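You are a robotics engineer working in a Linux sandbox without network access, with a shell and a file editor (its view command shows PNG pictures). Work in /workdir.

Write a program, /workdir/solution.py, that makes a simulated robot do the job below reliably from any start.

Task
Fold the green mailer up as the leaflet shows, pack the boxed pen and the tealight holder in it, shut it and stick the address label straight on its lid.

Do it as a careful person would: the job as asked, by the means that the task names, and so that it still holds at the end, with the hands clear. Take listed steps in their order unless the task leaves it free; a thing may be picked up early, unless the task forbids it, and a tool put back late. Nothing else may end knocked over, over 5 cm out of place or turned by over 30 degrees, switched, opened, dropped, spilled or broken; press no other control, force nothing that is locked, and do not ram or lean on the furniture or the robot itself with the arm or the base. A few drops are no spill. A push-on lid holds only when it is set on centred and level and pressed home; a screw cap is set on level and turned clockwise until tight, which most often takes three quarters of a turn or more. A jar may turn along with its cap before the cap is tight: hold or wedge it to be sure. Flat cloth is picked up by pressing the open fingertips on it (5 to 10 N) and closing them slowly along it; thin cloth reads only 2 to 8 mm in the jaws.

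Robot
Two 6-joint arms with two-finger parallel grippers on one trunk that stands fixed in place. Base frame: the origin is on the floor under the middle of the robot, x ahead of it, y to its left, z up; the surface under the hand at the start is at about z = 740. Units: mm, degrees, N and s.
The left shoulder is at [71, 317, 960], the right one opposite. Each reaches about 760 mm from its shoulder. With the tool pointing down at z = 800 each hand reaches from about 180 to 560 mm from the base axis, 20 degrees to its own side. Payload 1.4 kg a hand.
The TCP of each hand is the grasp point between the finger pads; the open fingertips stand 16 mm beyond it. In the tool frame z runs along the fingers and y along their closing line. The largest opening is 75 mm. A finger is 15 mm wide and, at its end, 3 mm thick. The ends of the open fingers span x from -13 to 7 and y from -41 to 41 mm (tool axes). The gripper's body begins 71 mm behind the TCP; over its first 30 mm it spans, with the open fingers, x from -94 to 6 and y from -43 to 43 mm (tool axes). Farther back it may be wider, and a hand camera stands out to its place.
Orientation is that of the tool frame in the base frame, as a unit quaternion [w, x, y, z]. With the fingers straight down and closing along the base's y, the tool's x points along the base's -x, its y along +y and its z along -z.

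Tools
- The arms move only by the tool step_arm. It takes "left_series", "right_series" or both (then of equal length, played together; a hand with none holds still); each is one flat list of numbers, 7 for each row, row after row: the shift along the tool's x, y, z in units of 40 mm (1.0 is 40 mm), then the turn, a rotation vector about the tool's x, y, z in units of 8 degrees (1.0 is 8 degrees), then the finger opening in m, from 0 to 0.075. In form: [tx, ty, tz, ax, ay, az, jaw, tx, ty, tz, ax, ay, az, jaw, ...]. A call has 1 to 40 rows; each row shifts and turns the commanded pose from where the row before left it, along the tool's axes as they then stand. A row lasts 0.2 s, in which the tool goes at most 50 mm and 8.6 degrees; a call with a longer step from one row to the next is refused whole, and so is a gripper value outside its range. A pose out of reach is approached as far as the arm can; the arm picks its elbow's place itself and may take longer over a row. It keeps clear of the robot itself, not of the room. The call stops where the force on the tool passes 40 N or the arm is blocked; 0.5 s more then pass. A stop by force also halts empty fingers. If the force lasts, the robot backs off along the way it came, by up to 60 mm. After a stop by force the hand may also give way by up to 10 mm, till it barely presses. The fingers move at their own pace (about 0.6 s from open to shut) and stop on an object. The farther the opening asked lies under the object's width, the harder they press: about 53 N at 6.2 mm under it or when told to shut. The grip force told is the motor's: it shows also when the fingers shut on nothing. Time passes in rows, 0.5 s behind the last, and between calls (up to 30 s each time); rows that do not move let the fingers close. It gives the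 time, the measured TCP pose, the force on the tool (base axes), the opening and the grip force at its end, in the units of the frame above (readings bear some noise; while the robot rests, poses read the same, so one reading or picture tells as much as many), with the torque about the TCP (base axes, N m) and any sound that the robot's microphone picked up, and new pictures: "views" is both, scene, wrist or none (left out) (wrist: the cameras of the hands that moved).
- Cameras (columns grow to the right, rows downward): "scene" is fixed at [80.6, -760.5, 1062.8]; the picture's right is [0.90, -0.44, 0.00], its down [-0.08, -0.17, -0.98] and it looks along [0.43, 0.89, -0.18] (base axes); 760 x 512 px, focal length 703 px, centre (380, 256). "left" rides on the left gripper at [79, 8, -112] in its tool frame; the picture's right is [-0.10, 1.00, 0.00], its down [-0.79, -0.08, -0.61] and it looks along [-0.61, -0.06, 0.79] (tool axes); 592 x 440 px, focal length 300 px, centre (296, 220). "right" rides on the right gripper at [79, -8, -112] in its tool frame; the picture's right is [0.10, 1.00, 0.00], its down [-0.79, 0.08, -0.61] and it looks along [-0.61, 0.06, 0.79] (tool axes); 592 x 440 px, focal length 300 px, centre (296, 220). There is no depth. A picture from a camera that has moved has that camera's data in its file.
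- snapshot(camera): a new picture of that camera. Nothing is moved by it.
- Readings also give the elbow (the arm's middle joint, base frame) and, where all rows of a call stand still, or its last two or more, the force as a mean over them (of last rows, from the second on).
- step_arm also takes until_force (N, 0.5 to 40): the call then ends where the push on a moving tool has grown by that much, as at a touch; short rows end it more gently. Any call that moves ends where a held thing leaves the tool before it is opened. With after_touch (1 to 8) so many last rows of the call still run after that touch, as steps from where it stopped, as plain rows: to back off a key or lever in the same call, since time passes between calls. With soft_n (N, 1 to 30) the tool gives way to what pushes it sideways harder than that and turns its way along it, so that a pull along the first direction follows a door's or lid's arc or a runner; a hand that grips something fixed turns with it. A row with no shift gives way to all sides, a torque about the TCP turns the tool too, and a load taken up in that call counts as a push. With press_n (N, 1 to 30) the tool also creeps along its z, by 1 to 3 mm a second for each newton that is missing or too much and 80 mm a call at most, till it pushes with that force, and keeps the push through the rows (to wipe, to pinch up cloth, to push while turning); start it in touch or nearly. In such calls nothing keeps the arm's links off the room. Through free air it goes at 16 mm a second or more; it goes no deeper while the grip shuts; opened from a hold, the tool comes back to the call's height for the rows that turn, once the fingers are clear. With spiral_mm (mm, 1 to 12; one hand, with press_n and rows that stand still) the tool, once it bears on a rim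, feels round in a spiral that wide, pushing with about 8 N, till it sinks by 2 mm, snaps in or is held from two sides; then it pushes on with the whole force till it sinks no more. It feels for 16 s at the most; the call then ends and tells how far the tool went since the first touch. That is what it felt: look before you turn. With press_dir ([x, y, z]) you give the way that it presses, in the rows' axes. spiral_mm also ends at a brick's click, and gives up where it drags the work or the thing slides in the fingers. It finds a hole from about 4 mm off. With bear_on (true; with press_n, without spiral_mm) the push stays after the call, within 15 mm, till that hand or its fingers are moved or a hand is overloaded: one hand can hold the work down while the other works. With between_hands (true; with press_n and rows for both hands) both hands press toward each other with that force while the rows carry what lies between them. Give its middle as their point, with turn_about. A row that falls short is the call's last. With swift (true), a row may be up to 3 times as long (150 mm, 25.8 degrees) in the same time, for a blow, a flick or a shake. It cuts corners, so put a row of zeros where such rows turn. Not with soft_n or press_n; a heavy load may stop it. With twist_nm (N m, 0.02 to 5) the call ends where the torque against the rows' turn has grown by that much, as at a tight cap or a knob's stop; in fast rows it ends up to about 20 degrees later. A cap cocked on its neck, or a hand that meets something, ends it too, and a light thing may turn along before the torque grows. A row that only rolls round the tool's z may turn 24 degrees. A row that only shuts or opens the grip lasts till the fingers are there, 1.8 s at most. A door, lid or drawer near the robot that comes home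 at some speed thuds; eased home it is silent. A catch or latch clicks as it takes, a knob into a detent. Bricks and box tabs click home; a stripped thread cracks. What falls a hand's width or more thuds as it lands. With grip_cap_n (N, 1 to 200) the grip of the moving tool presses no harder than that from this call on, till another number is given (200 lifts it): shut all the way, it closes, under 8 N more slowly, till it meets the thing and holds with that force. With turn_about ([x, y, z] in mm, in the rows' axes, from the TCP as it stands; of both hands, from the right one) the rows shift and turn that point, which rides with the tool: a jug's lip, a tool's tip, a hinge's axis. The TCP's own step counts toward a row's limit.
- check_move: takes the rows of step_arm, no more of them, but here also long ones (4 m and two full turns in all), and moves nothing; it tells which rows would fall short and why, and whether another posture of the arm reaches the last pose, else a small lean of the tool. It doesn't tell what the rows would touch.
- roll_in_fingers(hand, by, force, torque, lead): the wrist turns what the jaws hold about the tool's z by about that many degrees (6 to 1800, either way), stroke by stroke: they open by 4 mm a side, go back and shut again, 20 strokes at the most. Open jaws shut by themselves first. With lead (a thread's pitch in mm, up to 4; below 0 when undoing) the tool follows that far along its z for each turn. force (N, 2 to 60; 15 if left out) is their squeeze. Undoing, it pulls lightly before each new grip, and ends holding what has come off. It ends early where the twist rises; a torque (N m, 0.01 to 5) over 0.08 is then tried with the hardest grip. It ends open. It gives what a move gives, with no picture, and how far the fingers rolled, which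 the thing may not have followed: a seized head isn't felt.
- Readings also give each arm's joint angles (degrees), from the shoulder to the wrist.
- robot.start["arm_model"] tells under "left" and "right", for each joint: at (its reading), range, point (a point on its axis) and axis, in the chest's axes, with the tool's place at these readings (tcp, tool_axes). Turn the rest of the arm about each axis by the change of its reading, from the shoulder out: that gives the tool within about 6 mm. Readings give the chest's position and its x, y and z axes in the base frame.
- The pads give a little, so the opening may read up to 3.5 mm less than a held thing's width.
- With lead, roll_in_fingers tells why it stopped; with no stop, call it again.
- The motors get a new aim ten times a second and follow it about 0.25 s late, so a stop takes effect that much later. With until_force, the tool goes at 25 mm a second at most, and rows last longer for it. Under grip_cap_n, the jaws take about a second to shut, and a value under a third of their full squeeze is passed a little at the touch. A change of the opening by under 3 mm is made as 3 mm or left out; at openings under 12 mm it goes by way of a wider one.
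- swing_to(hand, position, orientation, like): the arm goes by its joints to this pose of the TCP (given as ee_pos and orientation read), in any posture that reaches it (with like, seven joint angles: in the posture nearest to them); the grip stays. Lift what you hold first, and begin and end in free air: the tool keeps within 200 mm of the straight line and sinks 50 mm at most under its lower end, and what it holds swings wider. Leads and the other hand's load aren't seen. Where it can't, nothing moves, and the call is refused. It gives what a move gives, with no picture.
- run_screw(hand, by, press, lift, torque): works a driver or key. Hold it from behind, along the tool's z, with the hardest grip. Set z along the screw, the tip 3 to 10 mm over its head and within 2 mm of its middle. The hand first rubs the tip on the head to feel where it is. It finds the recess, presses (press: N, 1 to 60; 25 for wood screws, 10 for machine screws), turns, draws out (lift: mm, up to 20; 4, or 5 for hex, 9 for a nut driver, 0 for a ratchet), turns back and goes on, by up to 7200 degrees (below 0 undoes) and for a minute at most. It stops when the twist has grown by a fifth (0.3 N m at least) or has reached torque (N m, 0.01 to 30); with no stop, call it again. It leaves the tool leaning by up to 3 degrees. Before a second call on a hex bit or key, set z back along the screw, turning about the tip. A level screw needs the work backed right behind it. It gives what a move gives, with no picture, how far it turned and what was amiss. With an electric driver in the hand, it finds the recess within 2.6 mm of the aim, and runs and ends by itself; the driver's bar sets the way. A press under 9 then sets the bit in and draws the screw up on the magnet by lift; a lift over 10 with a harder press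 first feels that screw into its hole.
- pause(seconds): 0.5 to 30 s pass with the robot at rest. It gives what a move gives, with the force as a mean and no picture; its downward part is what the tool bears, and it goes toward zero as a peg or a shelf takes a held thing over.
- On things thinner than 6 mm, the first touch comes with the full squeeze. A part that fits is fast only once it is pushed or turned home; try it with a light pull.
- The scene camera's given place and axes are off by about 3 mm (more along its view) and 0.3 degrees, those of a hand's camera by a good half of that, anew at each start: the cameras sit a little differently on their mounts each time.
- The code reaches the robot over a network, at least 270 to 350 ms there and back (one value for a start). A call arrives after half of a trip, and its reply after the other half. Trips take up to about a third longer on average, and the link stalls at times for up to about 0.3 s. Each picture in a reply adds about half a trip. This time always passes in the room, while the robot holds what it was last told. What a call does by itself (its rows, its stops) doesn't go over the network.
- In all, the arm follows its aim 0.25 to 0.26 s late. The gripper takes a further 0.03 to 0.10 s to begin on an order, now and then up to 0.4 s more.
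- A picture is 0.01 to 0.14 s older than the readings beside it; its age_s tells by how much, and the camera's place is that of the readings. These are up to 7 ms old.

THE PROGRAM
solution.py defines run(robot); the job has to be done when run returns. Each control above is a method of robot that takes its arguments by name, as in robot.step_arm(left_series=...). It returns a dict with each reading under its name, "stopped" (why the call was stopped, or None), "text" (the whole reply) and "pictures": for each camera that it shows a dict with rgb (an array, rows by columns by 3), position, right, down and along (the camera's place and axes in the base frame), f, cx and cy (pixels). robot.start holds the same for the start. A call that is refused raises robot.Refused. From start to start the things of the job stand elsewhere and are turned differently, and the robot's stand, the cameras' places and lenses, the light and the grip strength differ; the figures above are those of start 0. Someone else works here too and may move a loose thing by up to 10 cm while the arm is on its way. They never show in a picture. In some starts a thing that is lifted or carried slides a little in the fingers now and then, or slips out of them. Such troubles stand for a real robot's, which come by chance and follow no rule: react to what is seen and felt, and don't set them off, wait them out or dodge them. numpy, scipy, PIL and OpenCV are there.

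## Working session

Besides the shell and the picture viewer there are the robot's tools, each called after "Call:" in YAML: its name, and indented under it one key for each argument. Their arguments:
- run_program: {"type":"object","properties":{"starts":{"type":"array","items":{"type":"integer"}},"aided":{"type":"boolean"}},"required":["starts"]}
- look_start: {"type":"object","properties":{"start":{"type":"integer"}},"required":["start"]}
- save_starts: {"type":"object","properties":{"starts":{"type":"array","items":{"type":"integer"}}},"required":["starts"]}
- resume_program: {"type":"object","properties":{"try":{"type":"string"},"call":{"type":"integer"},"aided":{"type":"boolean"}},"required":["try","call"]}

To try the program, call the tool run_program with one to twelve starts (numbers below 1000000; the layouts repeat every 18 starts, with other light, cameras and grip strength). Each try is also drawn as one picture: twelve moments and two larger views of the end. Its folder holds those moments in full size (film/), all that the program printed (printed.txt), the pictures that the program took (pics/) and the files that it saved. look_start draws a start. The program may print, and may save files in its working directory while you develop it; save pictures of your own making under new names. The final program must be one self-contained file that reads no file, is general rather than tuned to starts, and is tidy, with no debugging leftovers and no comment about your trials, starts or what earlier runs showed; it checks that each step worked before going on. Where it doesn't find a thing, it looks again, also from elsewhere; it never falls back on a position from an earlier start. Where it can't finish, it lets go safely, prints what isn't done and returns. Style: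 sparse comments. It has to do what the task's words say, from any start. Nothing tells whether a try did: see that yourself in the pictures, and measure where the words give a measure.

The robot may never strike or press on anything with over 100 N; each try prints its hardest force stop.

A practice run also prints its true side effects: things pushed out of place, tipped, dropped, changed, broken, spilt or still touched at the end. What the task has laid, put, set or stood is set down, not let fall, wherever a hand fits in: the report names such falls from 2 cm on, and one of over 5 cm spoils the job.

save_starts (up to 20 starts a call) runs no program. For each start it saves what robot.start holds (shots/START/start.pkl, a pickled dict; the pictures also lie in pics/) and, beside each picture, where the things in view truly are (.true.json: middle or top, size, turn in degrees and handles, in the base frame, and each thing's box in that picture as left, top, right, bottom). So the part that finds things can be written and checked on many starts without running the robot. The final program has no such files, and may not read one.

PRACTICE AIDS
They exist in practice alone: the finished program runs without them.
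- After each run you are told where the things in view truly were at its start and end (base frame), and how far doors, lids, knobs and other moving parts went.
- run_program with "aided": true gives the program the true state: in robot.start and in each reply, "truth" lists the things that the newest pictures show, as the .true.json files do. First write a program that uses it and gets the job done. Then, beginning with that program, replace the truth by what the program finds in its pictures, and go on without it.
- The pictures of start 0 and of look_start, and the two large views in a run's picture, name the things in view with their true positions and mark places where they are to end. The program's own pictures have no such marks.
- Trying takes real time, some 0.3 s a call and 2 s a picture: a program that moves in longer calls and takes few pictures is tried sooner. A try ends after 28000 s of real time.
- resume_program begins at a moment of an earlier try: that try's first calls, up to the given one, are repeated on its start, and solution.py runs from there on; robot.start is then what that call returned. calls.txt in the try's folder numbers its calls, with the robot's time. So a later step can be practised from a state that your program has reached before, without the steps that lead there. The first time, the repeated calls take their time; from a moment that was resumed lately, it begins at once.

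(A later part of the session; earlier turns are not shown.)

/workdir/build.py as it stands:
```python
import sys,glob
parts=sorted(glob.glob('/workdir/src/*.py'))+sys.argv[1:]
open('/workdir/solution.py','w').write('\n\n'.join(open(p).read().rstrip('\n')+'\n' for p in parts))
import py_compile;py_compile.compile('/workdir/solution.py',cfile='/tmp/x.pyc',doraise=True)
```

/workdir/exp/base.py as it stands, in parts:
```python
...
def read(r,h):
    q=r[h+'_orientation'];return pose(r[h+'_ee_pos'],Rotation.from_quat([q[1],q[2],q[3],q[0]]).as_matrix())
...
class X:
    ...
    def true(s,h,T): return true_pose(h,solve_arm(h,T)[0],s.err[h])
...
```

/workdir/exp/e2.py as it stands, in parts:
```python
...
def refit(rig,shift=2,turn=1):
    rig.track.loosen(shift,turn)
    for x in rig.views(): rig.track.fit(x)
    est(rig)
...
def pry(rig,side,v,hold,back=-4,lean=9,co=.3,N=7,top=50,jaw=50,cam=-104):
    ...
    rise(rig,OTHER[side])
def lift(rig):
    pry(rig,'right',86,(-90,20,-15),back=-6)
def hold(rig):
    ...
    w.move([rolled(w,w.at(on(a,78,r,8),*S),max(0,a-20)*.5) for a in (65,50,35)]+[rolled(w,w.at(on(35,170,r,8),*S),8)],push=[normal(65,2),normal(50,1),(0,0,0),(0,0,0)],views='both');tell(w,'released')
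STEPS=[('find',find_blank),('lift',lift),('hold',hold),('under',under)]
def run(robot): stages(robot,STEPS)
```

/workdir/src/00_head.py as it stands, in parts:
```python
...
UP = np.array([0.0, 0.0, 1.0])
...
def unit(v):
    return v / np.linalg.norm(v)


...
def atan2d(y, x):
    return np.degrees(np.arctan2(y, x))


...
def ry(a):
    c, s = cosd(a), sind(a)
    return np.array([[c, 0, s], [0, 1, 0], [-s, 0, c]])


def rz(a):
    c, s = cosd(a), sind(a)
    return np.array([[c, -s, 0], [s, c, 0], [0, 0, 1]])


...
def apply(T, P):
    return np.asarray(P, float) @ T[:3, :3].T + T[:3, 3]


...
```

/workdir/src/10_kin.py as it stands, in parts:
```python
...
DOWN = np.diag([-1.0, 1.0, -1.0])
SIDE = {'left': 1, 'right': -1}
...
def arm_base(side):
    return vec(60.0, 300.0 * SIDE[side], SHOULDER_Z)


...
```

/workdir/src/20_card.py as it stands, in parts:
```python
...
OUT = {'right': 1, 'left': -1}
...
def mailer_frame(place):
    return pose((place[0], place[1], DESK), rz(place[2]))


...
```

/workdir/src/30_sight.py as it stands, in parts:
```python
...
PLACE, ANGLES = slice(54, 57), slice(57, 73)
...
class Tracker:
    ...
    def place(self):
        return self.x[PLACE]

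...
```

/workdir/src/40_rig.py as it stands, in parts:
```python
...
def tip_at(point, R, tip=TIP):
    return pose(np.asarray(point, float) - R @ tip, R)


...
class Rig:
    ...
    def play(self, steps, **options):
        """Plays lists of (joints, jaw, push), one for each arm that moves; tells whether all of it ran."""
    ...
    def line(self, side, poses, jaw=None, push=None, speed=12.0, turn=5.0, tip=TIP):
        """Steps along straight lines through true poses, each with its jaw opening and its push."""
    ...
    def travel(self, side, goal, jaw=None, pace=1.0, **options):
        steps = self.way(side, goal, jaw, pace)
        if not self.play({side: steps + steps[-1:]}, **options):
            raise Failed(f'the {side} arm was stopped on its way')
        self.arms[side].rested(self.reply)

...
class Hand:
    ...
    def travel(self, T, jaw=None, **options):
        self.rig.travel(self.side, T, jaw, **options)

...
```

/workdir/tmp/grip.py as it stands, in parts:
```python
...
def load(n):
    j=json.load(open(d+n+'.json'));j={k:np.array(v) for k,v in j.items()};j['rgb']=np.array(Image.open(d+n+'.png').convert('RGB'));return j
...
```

Call:
resume_program:
  try: "028_start3"
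  call: 22
  aided: true

```text
start 3: the program ran to its end; ended at 94 s after 4 calls; force stops 1, the hardest at 40 N; side effects: ml box right back ear is still touched; picture: runs/030_start3/film.png
truly, at the start (base frame, mm): green mailer middle [384.0, -3.0, 741.0], turned -75.0 degrees; boxed pen middle [456.0, 402.0, 758.0], turned -58.0 degrees; green mailer inside top [387.0, -2.0, 743.0], turned -75.0 degrees; tealight holder middle [388.0, 339.0, 759.0], turned -60.0 degrees; address label middle [360.0, -433.0, 815.0], turned -111.0 degrees; green mailer right front ear middle [326.0, -144.0, 741.0], turned to -0.0 degrees (shut 90.0, open 0.0); green mailer front wall middle [294.0, -27.0, 741.0], turned to 0.0 degrees (shut 90.0, open 0.0); green mailer right outer wall middle [418.0, -131.0, 741.0], turned to -0.0 degrees (shut 90.0, open 0.0); green mailer left inner wall middle [330.0, 198.0, 741.0], turned to 0.0 degrees (shut 90.0, open 0.0); green mailer left wall top middle [339.0, 162.0, 741.0], turned to 0.0 degrees (shut 90.0, open 0.0); green mailer right wall top middle [428.0, -168.0, 741.0], turned to 0.0 degrees (shut 90.0, open 0.0); green mailer left outer wall middle [349.0, 126.0, 741.0], turned to -0.0 degrees (shut 90.0, open 0.0); green mailer right inner wall middle [437.0, -204.0, 741.0], turned to 0.0 degrees (shut 90.0, open 0.0); green mailer left back ear middle [441.0, 138.0, 741.0], turned to 0.0 degrees (shut 90.0, open 0.0); green mailer left front ear middle [263.0, 91.0, 741.0], turned to -0.0 degrees (shut 90.0, open 0.0); green mailer right back ear middle [504.0, -96.0, 741.0], turned to 0.0 degrees (shut 90.0, open 0.0)
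truly, at the end (base frame, mm): green mailer middle [384.0, -3.0, 742.0], turned -75.0 degrees; boxed pen middle [456.0, 402.0, 758.0], turned -58.0 degrees; green mailer inside top [388.0, -2.0, 743.0], turned -75.0 degrees; tealight holder middle [388.0, 339.0, 759.0], turned -60.0 degrees; address label middle [360.0, -433.0, 815.0], turned -111.0 degrees; green mailer right back ear middle [504.0, -94.0, 752.0], turned to 23.0 degrees (shut 90.0, open 0.0); green mailer back wall middle [474.0, 21.0, 742.0], turned to 0.0 degrees (shut 90.0, open 0.0); green mailer right lid wing middle [592.0, -64.0, 742.0], turned to 0.0 degrees (shut 90.0, open 0.0); green mailer front wall middle [294.0, -27.0, 742.0], turned to 0.1 degrees (shut 90.0, open 0.0); green mailer right outer wall middle [418.0, -131.0, 742.0], turned to 0.0 degrees (shut 90.0, open 0.0); green mailer left outer wall middle [350.0, 126.0, 742.0], turned to 0.1 degrees (shut 90.0, open 0.0); green mailer lid middle [563.0, 45.0, 742.0], turned to -0.0 degrees (shut 90.0, open 0.0); green mailer right wall top middle [428.0, -168.0, 742.0], turned to -0.0 degrees (shut 90.0, open 0.0); green mailer left back ear middle [442.0, 138.0, 742.0], turned to 0.0 degrees (shut 90.0, open 0.0); green mailer right inner wall middle [438.0, -204.0, 742.0], turned to -0.0 degrees (shut 90.0, open 0.0); green mailer left front ear middle [264.0, 91.0, 742.0], turned to 0.0 degrees (shut 90.0, open 0.0)
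truly, parts that move: green mailer right front ear turns from 90 (shut) to 0 (open) degrees: -0 at the start, -0 to -0 on the way, -0 at the end; green mailer front wall turns from 90 (shut) to 0 (open) degrees: 0 at the start, 0 to 0.1 on the way, 0.1 at the end; green mailer right outer wall turns from 90 (shut) to 0 (open) degrees: -0 at the start, -0 to -0 on the way, 0 at the end; green mailer left inner wall turns from 90 (shut) to 0 (open) degrees: 0 at the start, 0 to 0 on the way, -0 at the end; green mailer left wall top turns from 90 (shut) to 0 (open) degrees: 0 at the start, 0 to 0 on the way, -0 at the end; green mailer right wall top turns from 90 (shut) to 0 (open) degrees: 0 at the start, 0 to 0 on the way, -0 at the end; green mailer left outer wall turns from 90 (shut) to 0 (open) degrees: -0 at the start, -0 to 0.1 on the way, 0.1 at the end; green mailer right inner wall turns from 90 (shut) to 0 (open) degrees: 0 at the start, 0 to 0 on the way, -0 at the end
resume 81.1_[44 off 0.3
24 hold aim [ 0. 28.  4.] got [-2.9 27.7  3.3] F [ 0.4 -2.1 16.6] gap 0.0 dM [0.2 0.2 0.3] Rbe=13
== hold done: call 24 t 87
   ! 26 stopped in row 14 (right hand): the force on the tool passed its limit at 40 N (the readings are from after the stop); the commanded pose is now the measured one stops so far: 1, the hardest at 40 N stopped in row 14 (right hand): the force on the tool passed its limit at 40 N (the readings are from after the stop); the commanded pose is now the measured one
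Traceback (most recent call last):
  File "solution.py", line 919, in stages
    f(rig)
    ~^^^^^
  File "solution.py", line 974, in under
    w.move([w.at((162,v,5),*S),w.at((160,v,3),*S),w.at((135,v,3),*S),w.at((94,v,3),*S)],push=[(0,0,0),(0,0,-1.5),(-1.5,0,-1.5),(-4,0,-1)],speed=8);tell(w,'at crease')
    ~~~~~~^^^^^^^^^^^^^^^^^^^^^^^^^^^^^^^^^^^^^^^^^^^^^^^^^^^^^^^^^^^^^^^^^^^^^^^^^^^^^^^^^^^^^^^^^^^^^^^^^^^^^^^^^^^^^^^^^^^^^^^^^^^^^^^^^^^^^^^^
  File "solution.py", line 814, in move
    raise Failed(f'the {self.side} arm was stopped')
<run_path>.Failed: the right arm was stopped
```

```bash
cd /workdir
sed -n 1,60p tmp/maps.py; ls tmp/*.png
```

```text
import pickle,json,numpy as np,cv2,sys
from PIL import Image
out=[]
for s in range(18):
    d=pickle.load(open(f'shots/{s}/start.pkl','rb'));p=d['pictures']['scene']
    k=.3
    y,x=np.meshgrid(np.arange(620,-620,-1/k),np.arange(880,60,-1/k))
    P=np.stack([x,y,x*0+741],-1)-p['position'];z=P@p['along']
    im=cv2.remap(cv2.GaussianBlur(p['rgb'],(0,0),.7),np.float32(p['cx']-.5+p['f']*(P@p['right'])/z),np.float32(p['cy']-.5+p['f']*(P@p['down'])/z),cv2.INTER_LINEAR)
    im=(255*(im/255.)**.8).astype(np.uint8)
    for X in range(100,900,100):
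        for Y in range(-600,601,100): cv2.circle(im,(int((620-Y)*k),int((880-X)*k)),1,(255,0,0) if Y else (255,255,0),-1)
    cv2.putText(im,str(s),(4,14),0,.5,(255,255,0),1);out.append(im)
out+=[out[0]*0]*2
Image.fromarray(np.vstack([np.hstack(out[i*4:i*4+4]) for i in range(5)])).save('tmp/o.png')
tmp/leaf.png
tmp/m.png
tmp/o.png
tmp/sheet0.png
tmp/sheet1.png
tmp/sheet2.png
```

```bash
cd /workdir; python3 tmp/maps.py; python3 - <<'E'
import json,glob
for s in range(18):
    T={}
    for f in glob.glob(f'shots/{s}/pics/*.true.json'):
        d=json.load(open(f))
        for t in (d if isinstance(d,list) else d.get('things',d)): T[t['name']]=t
    g=lambda n:(*[int(v) for v in (T[n].get('centre') or T[n].get('top'))[:2]],int(T[n].get('yaw',0))) if n in T else None
    print(s,'M',g('green mailer'),'lab',g('address label'),'feed',g('label feeder'),'pen',g('boxed pen'),'tea',g('tealight holder'),[(k,g(k)) for k in T if 'mailer' not in k and k not in('address label','label feeder','boxed pen','tealight holder')])
E
```

```text
0 M (391, 113, -75) lab (386, -282, -76) feed (425, -272, -76) pen (478, 519, 28) tea (536, 447, 26) []
1 M (294, -56, -93) lab (275, -364, -118) feed None pen (269, 392, 54) tea (353, 352, 52) []
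2 M (485, 122, -62) lab (456, -284, -97) feed (496, -289, -97) pen (605, 439, -80) tea (518, 407, -82) []
3 M (384, -3, -75) lab (360, -433, -111) feed None pen (456, 402, -58) tea (388, 339, -60) []
4 M (321, 66, -67) lab (301, -356, -84) feed None pen (326, 496, -36) tea (287, 413, -38) []
5 M (394, 44, -21) lab (385, -324, -63) feed None pen (404, 397, -145) tea (339, 462, -147) []
6 M (393, -124, -71) lab (424, -467, -68) feed None pen (396, 350, 18) tea (439, 269, 16) [('order board', (409, 302, 16))]
7 M (405, -99, -61) lab (321, -441, -96) feed None pen (473, 287, 134) tea (526, 363, 132) []
8 M (336, 7, -57) lab (224, -367, -96) feed None pen (238, 454, 40) tea (310, 395, 38) [('order board', (269, 414, 38))]
9 M (417, -16, -117) lab (436, -338, -69) feed None pen (621, 412, -131) tea (541, 458, -133) []
10 M (293, -54, -74) lab (244, -358, -105) feed None pen (465, 404, -6) tea (472, 312, -8) []
11 M (393, -164, -57) lab (280, -463, -92) feed None pen (536, 209, -145) tea (470, 273, -147) [('order board', (508, 251, -147))]
12 M (382, -54, -66) lab (368, -435, -89) feed None pen (489, 251, -166) tea (451, 335, -168) []
13 M (320, -145, -64) lab (266, -524, -70) feed None pen (499, 196, -114) tea (409, 217, -116) []
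14 M (432, -72, -42) lab (373, -443, -67) feed (410, -428, -67) pen (437, 371, -12) tea (434, 278, -14) []
15 M (402, 53, -123) lab (321, -381, -123) feed None pen (515, 401, -84) tea (427, 374, -86) []
16 M (319, 113, -69) lab (341, -307, -94) feed (381, -310, -94) pen (517, 512, -32) tea (483, 427, -34) []
17 M (444, 45, -103) lab (409, -340, -97) feed None pen (514, 362, -179) tea (495, 452, 179) [('order board', (515, 412, 179))]
```

View /workdir/tmp/o.png

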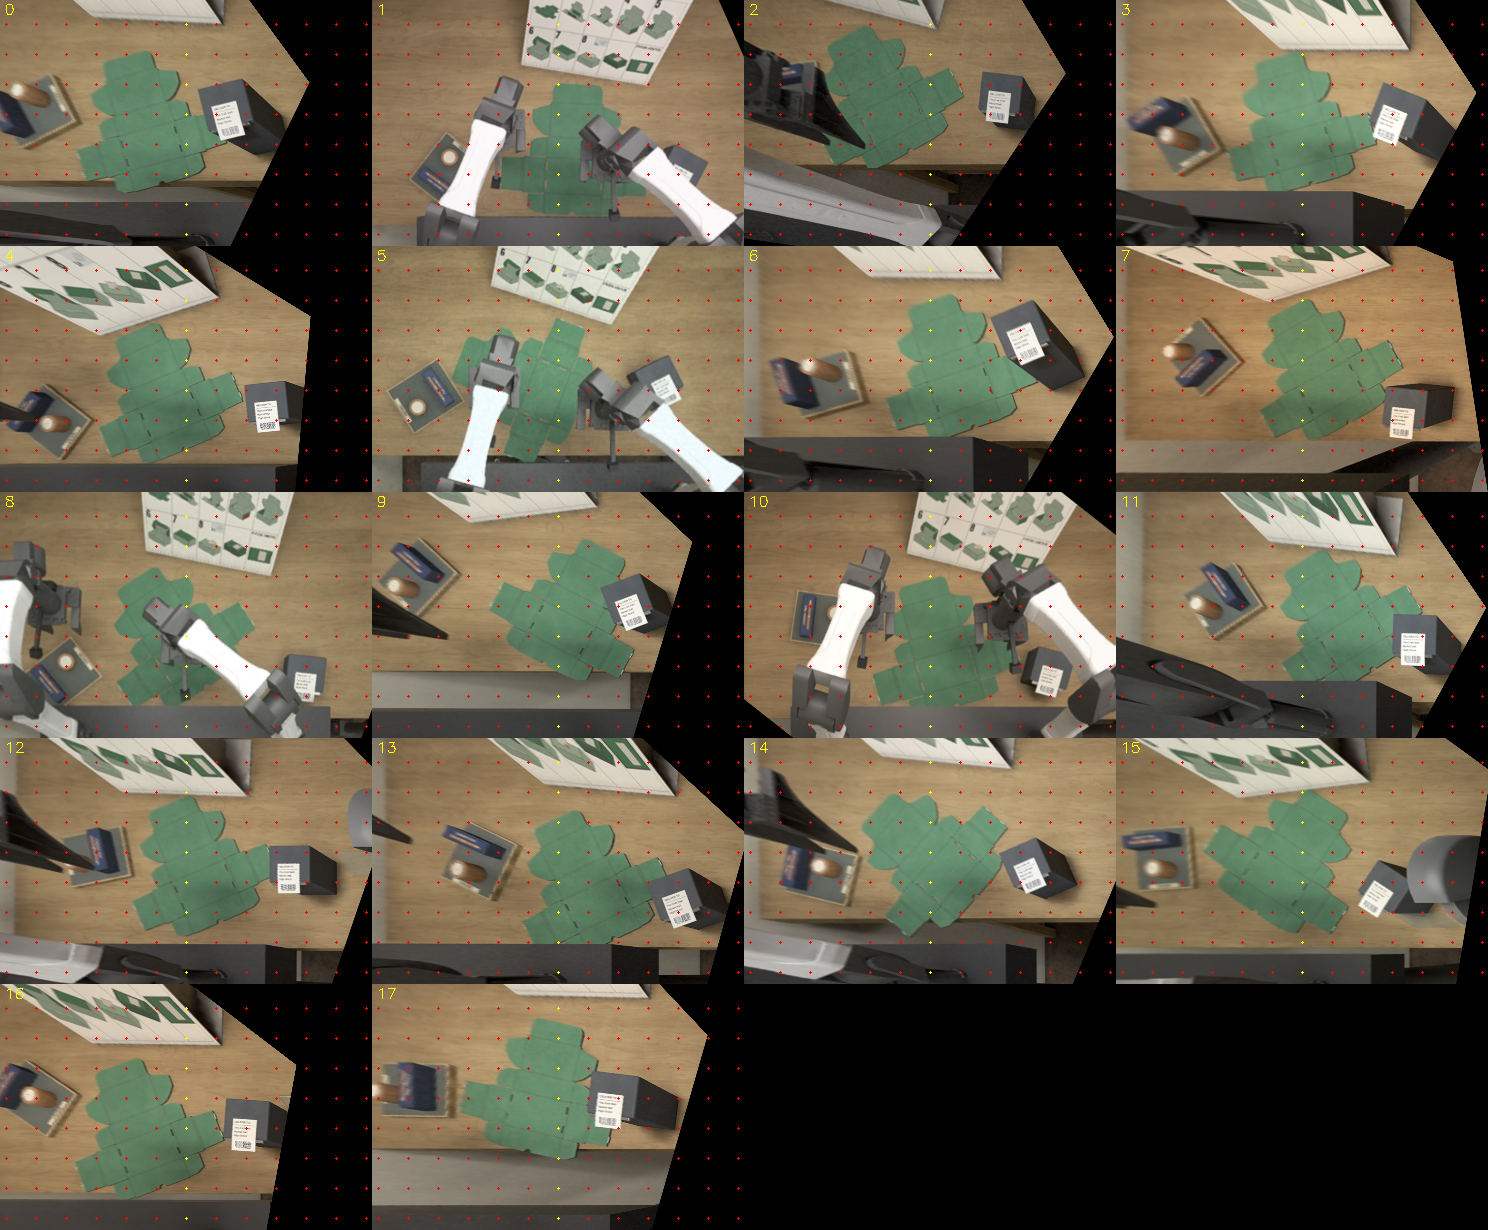

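```bash
cd /workdir; python3 - <<'E'
s=open('exp/e2.py').read()
s=s.replace("def lift(rig):\n    pry(rig,'right',86,(-90,20,-15),back=-6)",'''def natural(side,point,lean,spin):
    way=point-arm_base(side)
    return tip_at(point,rz(atan2d(way[1],way[0]))@ry(-lean)@rz(spin*SIDE[side])@DOWN)
def drag(rig,goal,spots=((130,0),(130,0))):
    for attempt in range(3):
        start=rig.track.place.copy();miss=np.subtract(goal,start)
        if np.hypot(*miss[:2])<10 and abs(miss[2])<3: break
        def at(side,s,z):
            u,v=spots[side=='right'];return natural(side,apply(mailer_frame(start+s*miss),(OUT[side]*u,v,z)),20,-40)
        for side in SIDE: rig.travel(side,at(side,0,35),jaw=0)
        def path(side):
            way=unit(at(side,1,0)[:3,3]-at(side,0,0)[:3,3])
            return rig.line(side,[at(side,0,8),at(side,0,4),at(side,0,4)]+[at(side,s,4) for s in np.linspace(0,1,7)[1:]]+[at(side,1,4),at(side,1,4),at(side,1,40)],push=[(0,0,0),(0,0,0),(0,0,-6)]+[way*2.5-UP*6]*7+[(0,0,0)]*2,speed=10)
        steps={side:path(side) for side in SIDE};n=max(map(len,steps.values()))
        steps={side:[s[int(round(k))] for k in np.linspace(0,len(s)-1,n)] for side,s in steps.items()}
        rig.play(steps,views='both')
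        rig.track.x[PLACE]=goal;refit(rig,10,4);print('dragged to',rig.track.place)
def square(rig): drag(rig,(345,-10,-90))
def lift(rig):
    pry(rig,'right',86,(-90,20,-15),back=-4)''').replace("STEPS=[('find',find_blank),","STEPS=[('find',find_blank),('square',square),")
open('exp/e2.py','w').write(s)
E
python3 build.py exp/dev.py exp/e2.py; python3 dry.py square 384,-3,-75
```

```text
dragged to [345. -10. -90.]
(384, -3, -75) square 33 (17s); lift 34 (21s); hold 53 (6s); under 26 (26s)
```

Call:
resume_program:
  try: "017_start3"
  call: 15
  aided: true

```text
start 3: the program ran to its end; ended at 122 s after 20 calls; force stops 1, the hardest at 40 N; side effects: none; picture: runs/031_start3/film.png
truly, at the start (base frame, mm): green mailer middle [384.0, -3.0, 741.0], turned -75.0 degrees; boxed pen middle [456.0, 402.0, 758.0], turned -58.0 degrees; green mailer inside top [387.0, -2.0, 743.0], turned -75.0 degrees; tealight holder middle [388.0, 339.0, 759.0], turned -60.0 degrees; address label middle [360.0, -433.0, 815.0], turned -111.0 degrees; green mailer right front ear middle [326.0, -144.0, 741.0], turned to -0.0 degrees (shut 90.0, open 0.0); green mailer front wall middle [294.0, -27.0, 741.0], turned to 0.0 degrees (shut 90.0, open 0.0); green mailer right outer wall middle [418.0, -131.0, 741.0], turned to -0.0 degrees (shut 90.0, open 0.0); green mailer left inner wall middle [330.0, 198.0, 741.0], turned to 0.0 degrees (shut 90.0, open 0.0); green mailer left wall top middle [339.0, 162.0, 741.0], turned to 0.0 degrees (shut 90.0, open 0.0); green mailer right wall top middle [428.0, -168.0, 741.0], turned to 0.0 degrees (shut 90.0, open 0.0); green mailer left outer wall middle [349.0, 126.0, 741.0], turned to -0.0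 degrees (shut 90.0, open 0.0); green mailer right inner wall middle [437.0, -204.0, 741.0], turned to 0.0 degrees (shut 90.0, open 0.0); green mailer left back ear middle [441.0, 138.0, 741.0], turned to 0.0 degrees (shut 90.0, open 0.0); green mailer left front ear middle [263.0, 91.0, 741.0], turned to -0.0 degrees (shut 90.0, open 0.0); green mailer right back ear middle [504.0, -96.0, 741.0], turned to 0.0 degrees (shut 90.0, open 0.0)
truly, at the end (base frame, mm): green mailer middle [349.0, -9.0, 741.0], turned -86.0 degrees; boxed pen middle [456.0, 402.0, 758.0], turned -58.0 degrees; green mailer inside top [353.0, -9.0, 743.0], turned -86.0 degrees; tealight holder middle [388.0, 339.0, 759.0], turned -60.0 degrees; address label middle [360.0, -433.0, 815.0], turned -111.0 degrees; green mailer right back ear middle [449.0, -123.0, 748.0], turned to 13.5 degrees (shut 90.0, open 0.0); green mailer back wall middle [443.0, -3.0, 741.0], turned to -0.0 degrees (shut 90.0, open 0.0); green mailer right lid wing middle [542.0, -109.0, 742.0], turned to 0.0 degrees (shut 90.0, open 0.0); green mailer front wall middle [256.0, -15.0, 742.0], turned to 0.0 degrees (shut 90.0, open 0.0); green mailer right outer wall middle [358.0, -142.0, 742.0], turned to 0.0 degrees (shut 90.0, open 0.0); green mailer right wall top middle [361.0, -179.0, 742.0], turned to 0.1 degrees (shut 90.0, open 0.0); green mailer left outer wall middle [340.0, 124.0, 742.0], turned to 0.0 degrees (shut 90.0, open 0.0); green mailer right inner wall middle [363.0, -216.0, 742.0], turned to -0.0 degrees (shut 90.0, open 0.0); green mailer left back ear middle [433.0, 118.0, 742.0], turned to 0.0 degrees (shut 90.0, open 0.0); green mailer left front ear middle [249.0, 106.0, 742.0], turned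 to 0.0 degrees (shut 90.0, open 0.0); green mailer lid middle [534.0, 4.0, 742.0], turned to 0.0 degrees (shut 90.0, open 0.0)
truly, parts that move: green mailer right front ear turns from 90 (shut) to 0 (open) degrees: -0 at the start, -0 to -0 on the way, 0 at the end; green mailer front wall turns from 90 (shut) to 0 (open) degrees: 0 at the start, 0 to 0 on the way, 0 at the end; green mailer right outer wall turns from 90 (shut) to 0 (open) degrees: -0 at the start, -0 to -0 on the way, 0 at the end; green mailer left inner wall turns from 90 (shut) to 0 (open) degrees: 0 at the start, 0 to 0 on the way, -0 at the end; green mailer left wall top turns from 90 (shut) to 0 (open) degrees: 0 at the start, 0 to 0.2 on the way, 0.2 at the end; green mailer right wall top turns from 90 (shut) to 0 (open) degrees: 0 at the start, 0 to 0.1 on the way, 0.1 at the end; green mailer left outer wall turns from 90 (shut) to 0 (open) degrees: -0 at the start, -0 to -0 on the way, 0 at the end; green mailer right inner wall turns from 90 (shut) to 0 (open) degrees: 0 at the start, 0 to 0 on the way, -0 at the end
resume 60.6_[29 off 0.3
    est-true [ 0.5 -0.4 -0.2] 
dragged to [367.9 -10.5 -82.2]
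    est-true [ 0.4 -1.   0.1] 
dragged to [359.8 -11.1 -84.9]
    est-true [ 0.1 -1.3 -0.4] 
dragged to [355.4 -11.4 -86.4]
== square done: call 24 t 88
    est-true [ 0.2 -0.9 -0.4] 
28 pushed aim [148.  86.   0.] got [145.6  81.1  -0.8] F [ 6.2 -4.7  1.7] gap 50.3 dM [-0.2  0.9  0.4] 
29 top aim [128.9  86.   41.6] got [136.6  81.4  31.7] F [ 4.2 -2.1  0.9] gap 50.3 dM [-0.2  0.9  0.4] Rbe=36
    est-true [ 0.1 -0.8 -0.4] 
30 off aim [165.3  85.9  29.8] got [165.8  85.4  29. ] F [0.4 2.5 0.3] gap 50.0 dM [-0.1  0.8  0.4] Rbe=13
== lift done: call 31 t 110
33 hold aim [ 0. 28.  4.] got [-2.4 27.8  3.6] F [-0.6 -3.1 16.5] gap 0.0 dM [-0.1  0.8  0.4] Rbe=13
== hold done: call 33 t 116
   ! 35 stopped in row 9 (right hand): the force on the tool passed its limit at 40 N (the readings are from after the stop); the commanded pose is now the measured one stops so far: 1, the hardest at 40 N stopped in row 9 (right hand): the force on the tool passed its limit at 40 N (the readings are from after the stop); the commanded pose is now the measured one
Traceback (most recent call last):
  File "solution.py", line 919, in stages
    f(rig)
    ~^^^^^
  File "solution.py", line 992, in under
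    w.move([w.at((162,v,5),*S),w.at((160,v,3),*S),w.at((135,v,3),*S),w.at((94,v,3),*S)],push=[(0,0,0),(0,0,-1.5),(-1.5,0,-1.5),(-4,0,-1)],speed=8);tell(w,'at crease')
    ~~~~~~^^^^^^^^^^^^^^^^^^^^^^^^^^^^^^^^^^^^^^^^^^^^^^^^^^^^^^^^^^^^^^^^^^^^^^^^^^^^^^^^^^^^^^^^^^^^^^^^^^^^^^^^^^^^^^^^^^^^^^^^^^^^^^^^^^^^^^^^
  File "solution.py", line 814, in move
    raise Failed(f'the {self.side} arm was stopped')
<run_path>.Failed: the right arm was stopped
```

```bash
cd /workdir && wc -l src/*.py exp/*.py && ls runs | tail -20
```

```text
  101 src/00_head.py
  113 src/10_kin.py
   97 src/20_card.py
  271 src/30_sight.py
  224 src/40_rig.py
   38 src/50_job.py
   40 exp/base.py
   42 exp/collect.py
   78 exp/dev.py
   26 exp/e1.py
   66 exp/e2.py
   37 exp/e3.py
 1133 total
012_start3
013_start3
014_start3
015_start3
016_start3
017_start3
018_start3
019_start3
020_start3
021_start3
022_start3
023_start3
024_start3
025_start3
026_start3
027_start3
028_start3
029_start3
030_start3
031_start3
```

```bash
cd /workdir && cat src/00_head.py src/10_kin.py src/20_card.py
```

```text
"""Folds the green mailer, packs the pen and the tealight holder, shuts it and labels it."""
import cv2
import numpy as np
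from scipy.optimize import least_squares
from scipy.sparse.csgraph import dijkstra
from scipy.spatial.distance import cdist
from scipy.spatial.transform import Rotation

DESK = 740.0
UP = np.array([0.0, 0.0, 1.0])


class Failed(Exception):
    pass


def vec(*a):
    return np.array(a, float)


def unit(v):
    return v / np.linalg.norm(v)


def wrap(a):
    return (a + 180.0) % 360.0 - 180.0


def cosd(a):
    return np.cos(np.radians(a))


def sind(a):
    return np.sin(np.radians(a))


def atan2d(y, x):
    return np.degrees(np.arctan2(y, x))


def rx(a):
    c, s = cosd(a), sind(a)
    return np.array([[1, 0, 0], [0, c, -s], [0, s, c]])


def ry(a):
    c, s = cosd(a), sind(a)
    return np.array([[c, 0, s], [0, 1, 0], [-s, 0, c]])


def rz(a):
    c, s = cosd(a), sind(a)
    return np.array([[c, -s, 0], [s, c, 0], [0, 0, 1]])


def rot(v):
    return cv2.Rodrigues(np.radians(np.asarray(v, float)))[0]


def rotvec(R):
    w = vec(R[2, 1] - R[1, 2], R[0, 2] - R[2, 0], R[1, 0] - R[0, 1]) / 2
    s, c = np.linalg.norm(w), (np.trace(R) - 1) / 2
    if c < -0.9:
        return np.degrees(Rotation.from_matrix(R).as_rotvec())
    return w * atan2d(s, c) / max(s, 1e-12)


def pose(p=(0, 0, 0), R=np.eye(3)):
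    T = np.eye(4)
    T[:3, :3], T[:3, 3] = R, p
    return T


def inv(T):
    return pose(-T[:3, :3].T @ T[:3, 3], T[:3, :3].T)


def apply(T, P):
    return np.asarray(P, float) @ T[:3, :3].T + T[:3, 3]


def shifted(T, d):
    return pose(T[:3, 3] + d, T[:3, :3])


def blend(A, B, s):
    turn = rot(s * rotvec(A[:3, :3].T @ B[:3, :3]))
    return pose(A[:3, 3] + s * (B[:3, 3] - A[:3, 3]), A[:3, :3] @ turn)


def apart(A, B):
    return np.linalg.norm(A[:3, 3] - B[:3, 3]), np.linalg.norm(rotvec(A[:3, :3].T @ B[:3, :3]))


def turn_about(point, turn):
    R = rot(turn)
    return pose(point - R @ np.asarray(point, float), R)


def grid(*axes):
    return np.stack(np.meshgrid(*axes, indexing='ij'), -1).reshape(-1, len(axes)).astype(float)
# ---------------------------------------------------------------- arm geometry

DOWN = np.diag([-1.0, 1.0, -1.0])
SIDE = {'left': 1, 'right': -1}
SHOULDER_Z = 960.0
UPPER, FORE, FORE_BEND = 264.0, np.hypot(245.0, 60.0), atan2d(60.0, 245.0)
WRIST_TO_TCP = vec(44.0, 0.0, 166.3)
LIMITS = np.array([[-140, 140], [-88, 118], [14, 175], [-88, 88], [-88, 88], [-118, 118]], float)


def arm_base(side):
    return vec(60.0, 300.0 * SIDE[side], SHOULDER_Z)


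def chain(side, q):
    """Tool pose, and a point and the axis of each joint."""
    R0 = rz(q[0])
    p0 = arm_base(side)
    p1 = p0 + R0 @ vec(20, 0, 0)
    p2 = p1 + R0 @ ry(q[1]) @ vec(0, 0, UPPER)
    p3 = p2 + R0 @ ry(q[1] + q[2] - 90) @ vec(245, 0, 60)
    R3 = R0 @ ry(q[1] + q[2] + q[3] - 180)
    p4 = p3 + R3 @ vec(0, 0, -74)
    R4 = R3 @ rx(q[4])
    R = R4 @ rz(q[5]) @ DOWN
    axes = np.array([UP, R0[:, 1], R0[:, 1], R0[:, 1], R3[:, 0], R4[:, 2]])
    return pose(p4 + R @ WRIST_TO_TCP, R), np.array([p0, p1, p2, p3, p4, p4]), axes


def solve_arm(side, T):
    """Joint angles for a tool pose, and the least margin (degrees or half millimetres) to any limit."""
    w = T[:3, 3] - T[:3, :3] @ WRIST_TO_TCP - arm_base(side)
    yaw = atan2d(w[1], w[0])
    M = rz(-yaw) @ T[:3, :3] @ DOWN
    pitch, roll, spin = atan2d(M[0, 2], M[2, 2]), -np.degrees(np.arcsin(np.clip(M[1, 2], -1, 1))), atan2d(M[1, 0], M[1, 1])
    r, h = np.hypot(w[0], w[1]) - 20 + 74 * sind(pitch), w[2] + 74 * cosd(pitch)
    d = np.hypot(r, h)
    bend = np.degrees(np.arccos(np.clip((d * d - UPPER ** 2 - FORE ** 2) / (2 * UPPER * FORE), -1, 1)))
    shoulder = atan2d(r, h) - atan2d(FORE * sind(bend), UPPER + FORE * cosd(bend))
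    elbow = bend + FORE_BEND
    q = vec(yaw, shoulder, elbow, pitch + 180 - shoulder - elbow, roll, spin)
    slack = np.minimum(q - LIMITS[:, 0], LIMITS[:, 1] - q)
    slack[2] = min(LIMITS[2, 1] - elbow, (UPPER + FORE - d) / 2)
    return q, slack.min()


# Errors of the readings: joint offsets, give under gravity, tool offset, base offset.
ERROR_SPREAD = vec(2, 2, 2, 3, 2, 2, .001, .1, .15, .5, .6, .1, 4, 4, 4, .5, .5, .5, 9, 9, 6, .7, .7, .7)


def true_pose(side, q, error):
    T, points, axes = chain(side, q)
    masses = ((1, (points[1] + points[2]) / 2, 1.3), (2, (points[2] + points[3]) / 2, 1.0),
              (3, (points[3] + points[4]) / 2, 0.45), (4, points[4], 0.4), (5, apply(T, (-40, 0, -90)), 0.7))
    torque = np.zeros(6)
    for last, centre, mass in masses:
        lever = centre - points[:last + 1]
        torque[:last + 1] += (axes[:last + 1, 1] * lever[:, 0] - axes[:last + 1, 0] * lever[:, 1]) * mass * 0.00981
    base = pose(arm_base(side))
    mount = base @ pose(error[18:21], rot(error[21:24])) @ inv(base)
    return mount @ chain(side, q + error[:6] + error[6:12] * torque)[0] @ pose(error[12:15], rot(error[15:18]))


def joints_for(side, T, error):
    """The joint readings at which the tool is truly at T, and their margin."""
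    aim = T
    for _ in range(3):
        aim = aim @ inv(true_pose(side, solve_arm(side, aim)[0], error)) @ T
    return solve_arm(side, aim)


def read_pose(reply, side):
    w, x, y, z = reply[side + '_orientation']
    return pose(reply[side + '_ee_pos'], Rotation.from_quat([x, y, z, w]).as_matrix())


# ---------------------------------------------------------------- shape of a hand

TIP = vec(0.0, 0.0, 16.5)
# Cuts through a finger: z, its two ends in x, its thickness.
FINGER = np.array([[16, -6, 6, 3], [0, -19, 6, 5], [-13, -31, 6, 7.5], [-35, -55, 6, 17], [-52, -88, 6, 23],
                   [-68, -94, 6, 23]], float)


def finger_points(jaw, sign):
    points = []
    for z in np.arange(16, -70, -7.0):
        back, front, thick = (np.interp(-z, -FINGER[:, 0], FINGER[:, k]) for k in (1, 2, 3))
        for x in np.linspace(back, front, 2 + int((front - back) / 14)):
            points += [(x, sign * jaw / 2, z), (x, sign * (jaw / 2 + thick), z)]
    return np.array(points)


def rod(a, b, radius):
    return np.c_[np.linspace(a, b, 2 + int(np.linalg.norm(np.subtract(a, b)) / radius * 1.5)),
                 np.full(2 + int(np.linalg.norm(np.subtract(a, b)) / radius * 1.5), radius)]


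def hand_parts(jaw):
    """Fingers, body, wrist, boom and camera as rows of balls (x, y, z, radius) in the tool frame."""
    fingers = [finger_points(jaw, sign) for sign in (1, -1)]
    body = grid(np.linspace(-84, -4, 6), np.linspace(-38, 38, 6), [-81, -92])
    return [np.c_[f, np.zeros(len(f))] for f in fingers] + [
        np.c_[body, np.full(len(body), 11.0)], rod((-44, 0, -115), (-44, 0, -175), 34),
        rod((-10, 0, -112), (80, 0, -118), 13), rod((86, -8, -122), (86, 8, -122), 19)]


def arm_parts(side, q, T, jaw):
    """The same in the base frame, and the links."""
    plain, points, _ = chain(side, q)
    wrist, bend = apply(T @ inv(plain), points[[4, 3]])
    parts = [np.c_[apply(T, p[:, :3]), p[:, 3]] for p in hand_parts(jaw)]
    return parts + [rod(wrist, bend, 42), rod(bend, points[2], 42), rod(points[2], points[1], 48)]
# ---------------------------------------------------------------- the blank
# Mailer frame: u to the right, v to the lid, z up from the desk, origin in the middle of the base.

CARD = 2.6
OUT = {'right': 1, 'left': -1}
OTHER = {'right': 'left', 'left': 'right'}
HALF_U, HALF_V, HEIGHT = 98.3, 59.0, 69.0
EAR_U, WING_U, LID = 94.8, 87.0, 114.5


class Panel:
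    """A convex piece of card; the outline's last side is the crease to its parent."""

    def __init__(self, name, parent, outline, cut):
        self.name, self.parent = name, parent
        self.corners = np.c_[np.array(outline, float), np.full(len(outline), CARD / 2)]
        self.middle = self.corners.mean(0)
        sides = np.roll(self.corners, -1, 0) - self.corners
        normals = np.cross(sides, UP) / np.linalg.norm(sides, axis=1)[:, None]
        self.normals = normals * np.sign(((self.corners - self.middle) * normals).sum(1))[:, None]
        self.offsets = (self.normals * self.corners).sum(1)
        self.pivot, self.axis = self.corners[0], np.cross(UP, self.normals[-1])
        rim = []
        for k, side in enumerate(sides):
            length = np.linalg.norm(side)
            count = max(1, int(length / 5))
            rim += [np.r_[self.corners[k] + side * t, self.normals[k], cut[k] == 'c']
                    for t in (np.arange(count) + 0.5) / count if length > 8 and cut[k] != '-']
        self.rim = np.array(rim)

    def outside(self, P):
        return (P @ self.normals.T - self.offsets).max(-1)


def make_panels():
    def both(half):
        return half + [(-u, v) for u, v in half[::-1]]

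    # Sides are c: cut, f: fold, -: of no use to the eye.
    panels = [Panel('base', None, both([(HALF_U, -HALF_V), (HALF_U, HALF_V)]), 'ffff'),
              Panel('front', 'base', both([(EAR_U, -HALF_V), (EAR_U, -128.3), (12, -128.3)]), 'fc-cff'),
              Panel('back', 'base', both([(EAR_U, HALF_V), (EAR_U, 128)]), 'ffff'),
              Panel('lid', 'back', both([(WING_U, 128), (WING_U, 242.5)]), 'ffff'),
              Panel('tuck', 'lid', both([(82, 242.5), (82, 286), (79.4, 296), (72, 303.2), (62, 305.8)]), 'cccccccccf')]
    ear = [(EAR_U, 64), (149.7, 64), (149.7, 111), (124.6, 124.7), (EAR_U, 126)]
    wing = [(WING_U, 130), (92, 131), (110, 138), (131, 157), (146.5, 180), (146.5, 216), (WING_U, 236.7)]
    for side, s in OUT.items():
        def strip(near, near_v, far, far_v):
            return [(s * near, -near_v), (s * far, -far_v), (s * far, far_v), (s * near, near_v)]

        panels += [Panel(side + ' front ear', 'front', [(s * u, -v) for u, v in ear], 'ccccf'),
                   Panel(side + ' back ear', 'back', [(s * u, v) for u, v in ear], 'ccccf'),
                   Panel(side + ' outer', 'base', strip(HALF_U, 60.6, 167.4, 60.6), 'cfcf'),
                   Panel(side + ' top', side + ' outer', strip(167.4, 56.6, 174, 56.6), '-f-f'),
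                   Panel(side + ' inner', side + ' top', strip(174, 56.4, 241.3, 53.4), 'cccf'),
                   Panel(side + ' wing', 'lid', [(s * u, v) for u, v in wing], '-cccccf')]
    return panels


PANELS = make_panels()
INDEX = {p.name: k for k, p in enumerate(PANELS)}
FOLDS = [p.name for p in PANELS[1:]]
CARRIES = np.eye(len(PANELS))
for _k, _panel in enumerate(PANELS[1:], 1):
    CARRIES[_k] += CARRIES[INDEX[_panel.parent]]


def mailer_frame(place):
    return pose((place[0], place[1], DESK), rz(place[2]))


def panel_frames(M, angles):
    frames = [M]
    for panel, angle in zip(PANELS[1:], angles):
        frames.append(frames[INDEX[panel.parent]] @ turn_about(panel.pivot, panel.axis * angle))
    return frames


def card_distance(frames, balls):
    """Distance of each ball from each panel."""
    rows = []
    for panel, T in zip(PANELS, frames):
        P = apply(inv(T), balls[:, :3])
        rows.append(np.hypot(np.maximum(panel.outside(P), 0), P[:, 2] - CARD / 2) - CARD / 2 - balls[:, 3])
    return np.array(rows)


def card_hit(frames, eye, P):
    """For rays from the eye through the points P: how far along (1 is at P) they first meet card."""
    first = np.full(len(P), np.inf)
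    for panel, T in zip(PANELS, frames):
        e, Q = apply(inv(T), eye), apply(inv(T), P)
        face = CARD if e[2] > CARD / 2 else 0.0
        t = (face - e[2]) / np.where(np.abs(Q[:, 2] - e[2]) < 1e-6, 1e-6, Q[:, 2] - e[2])
        hit = (t > 0) & (panel.outside(e + (Q - e) * t[:, None]) < 0)
        first[hit] = np.minimum(first[hit], t[hit])
    return first
```

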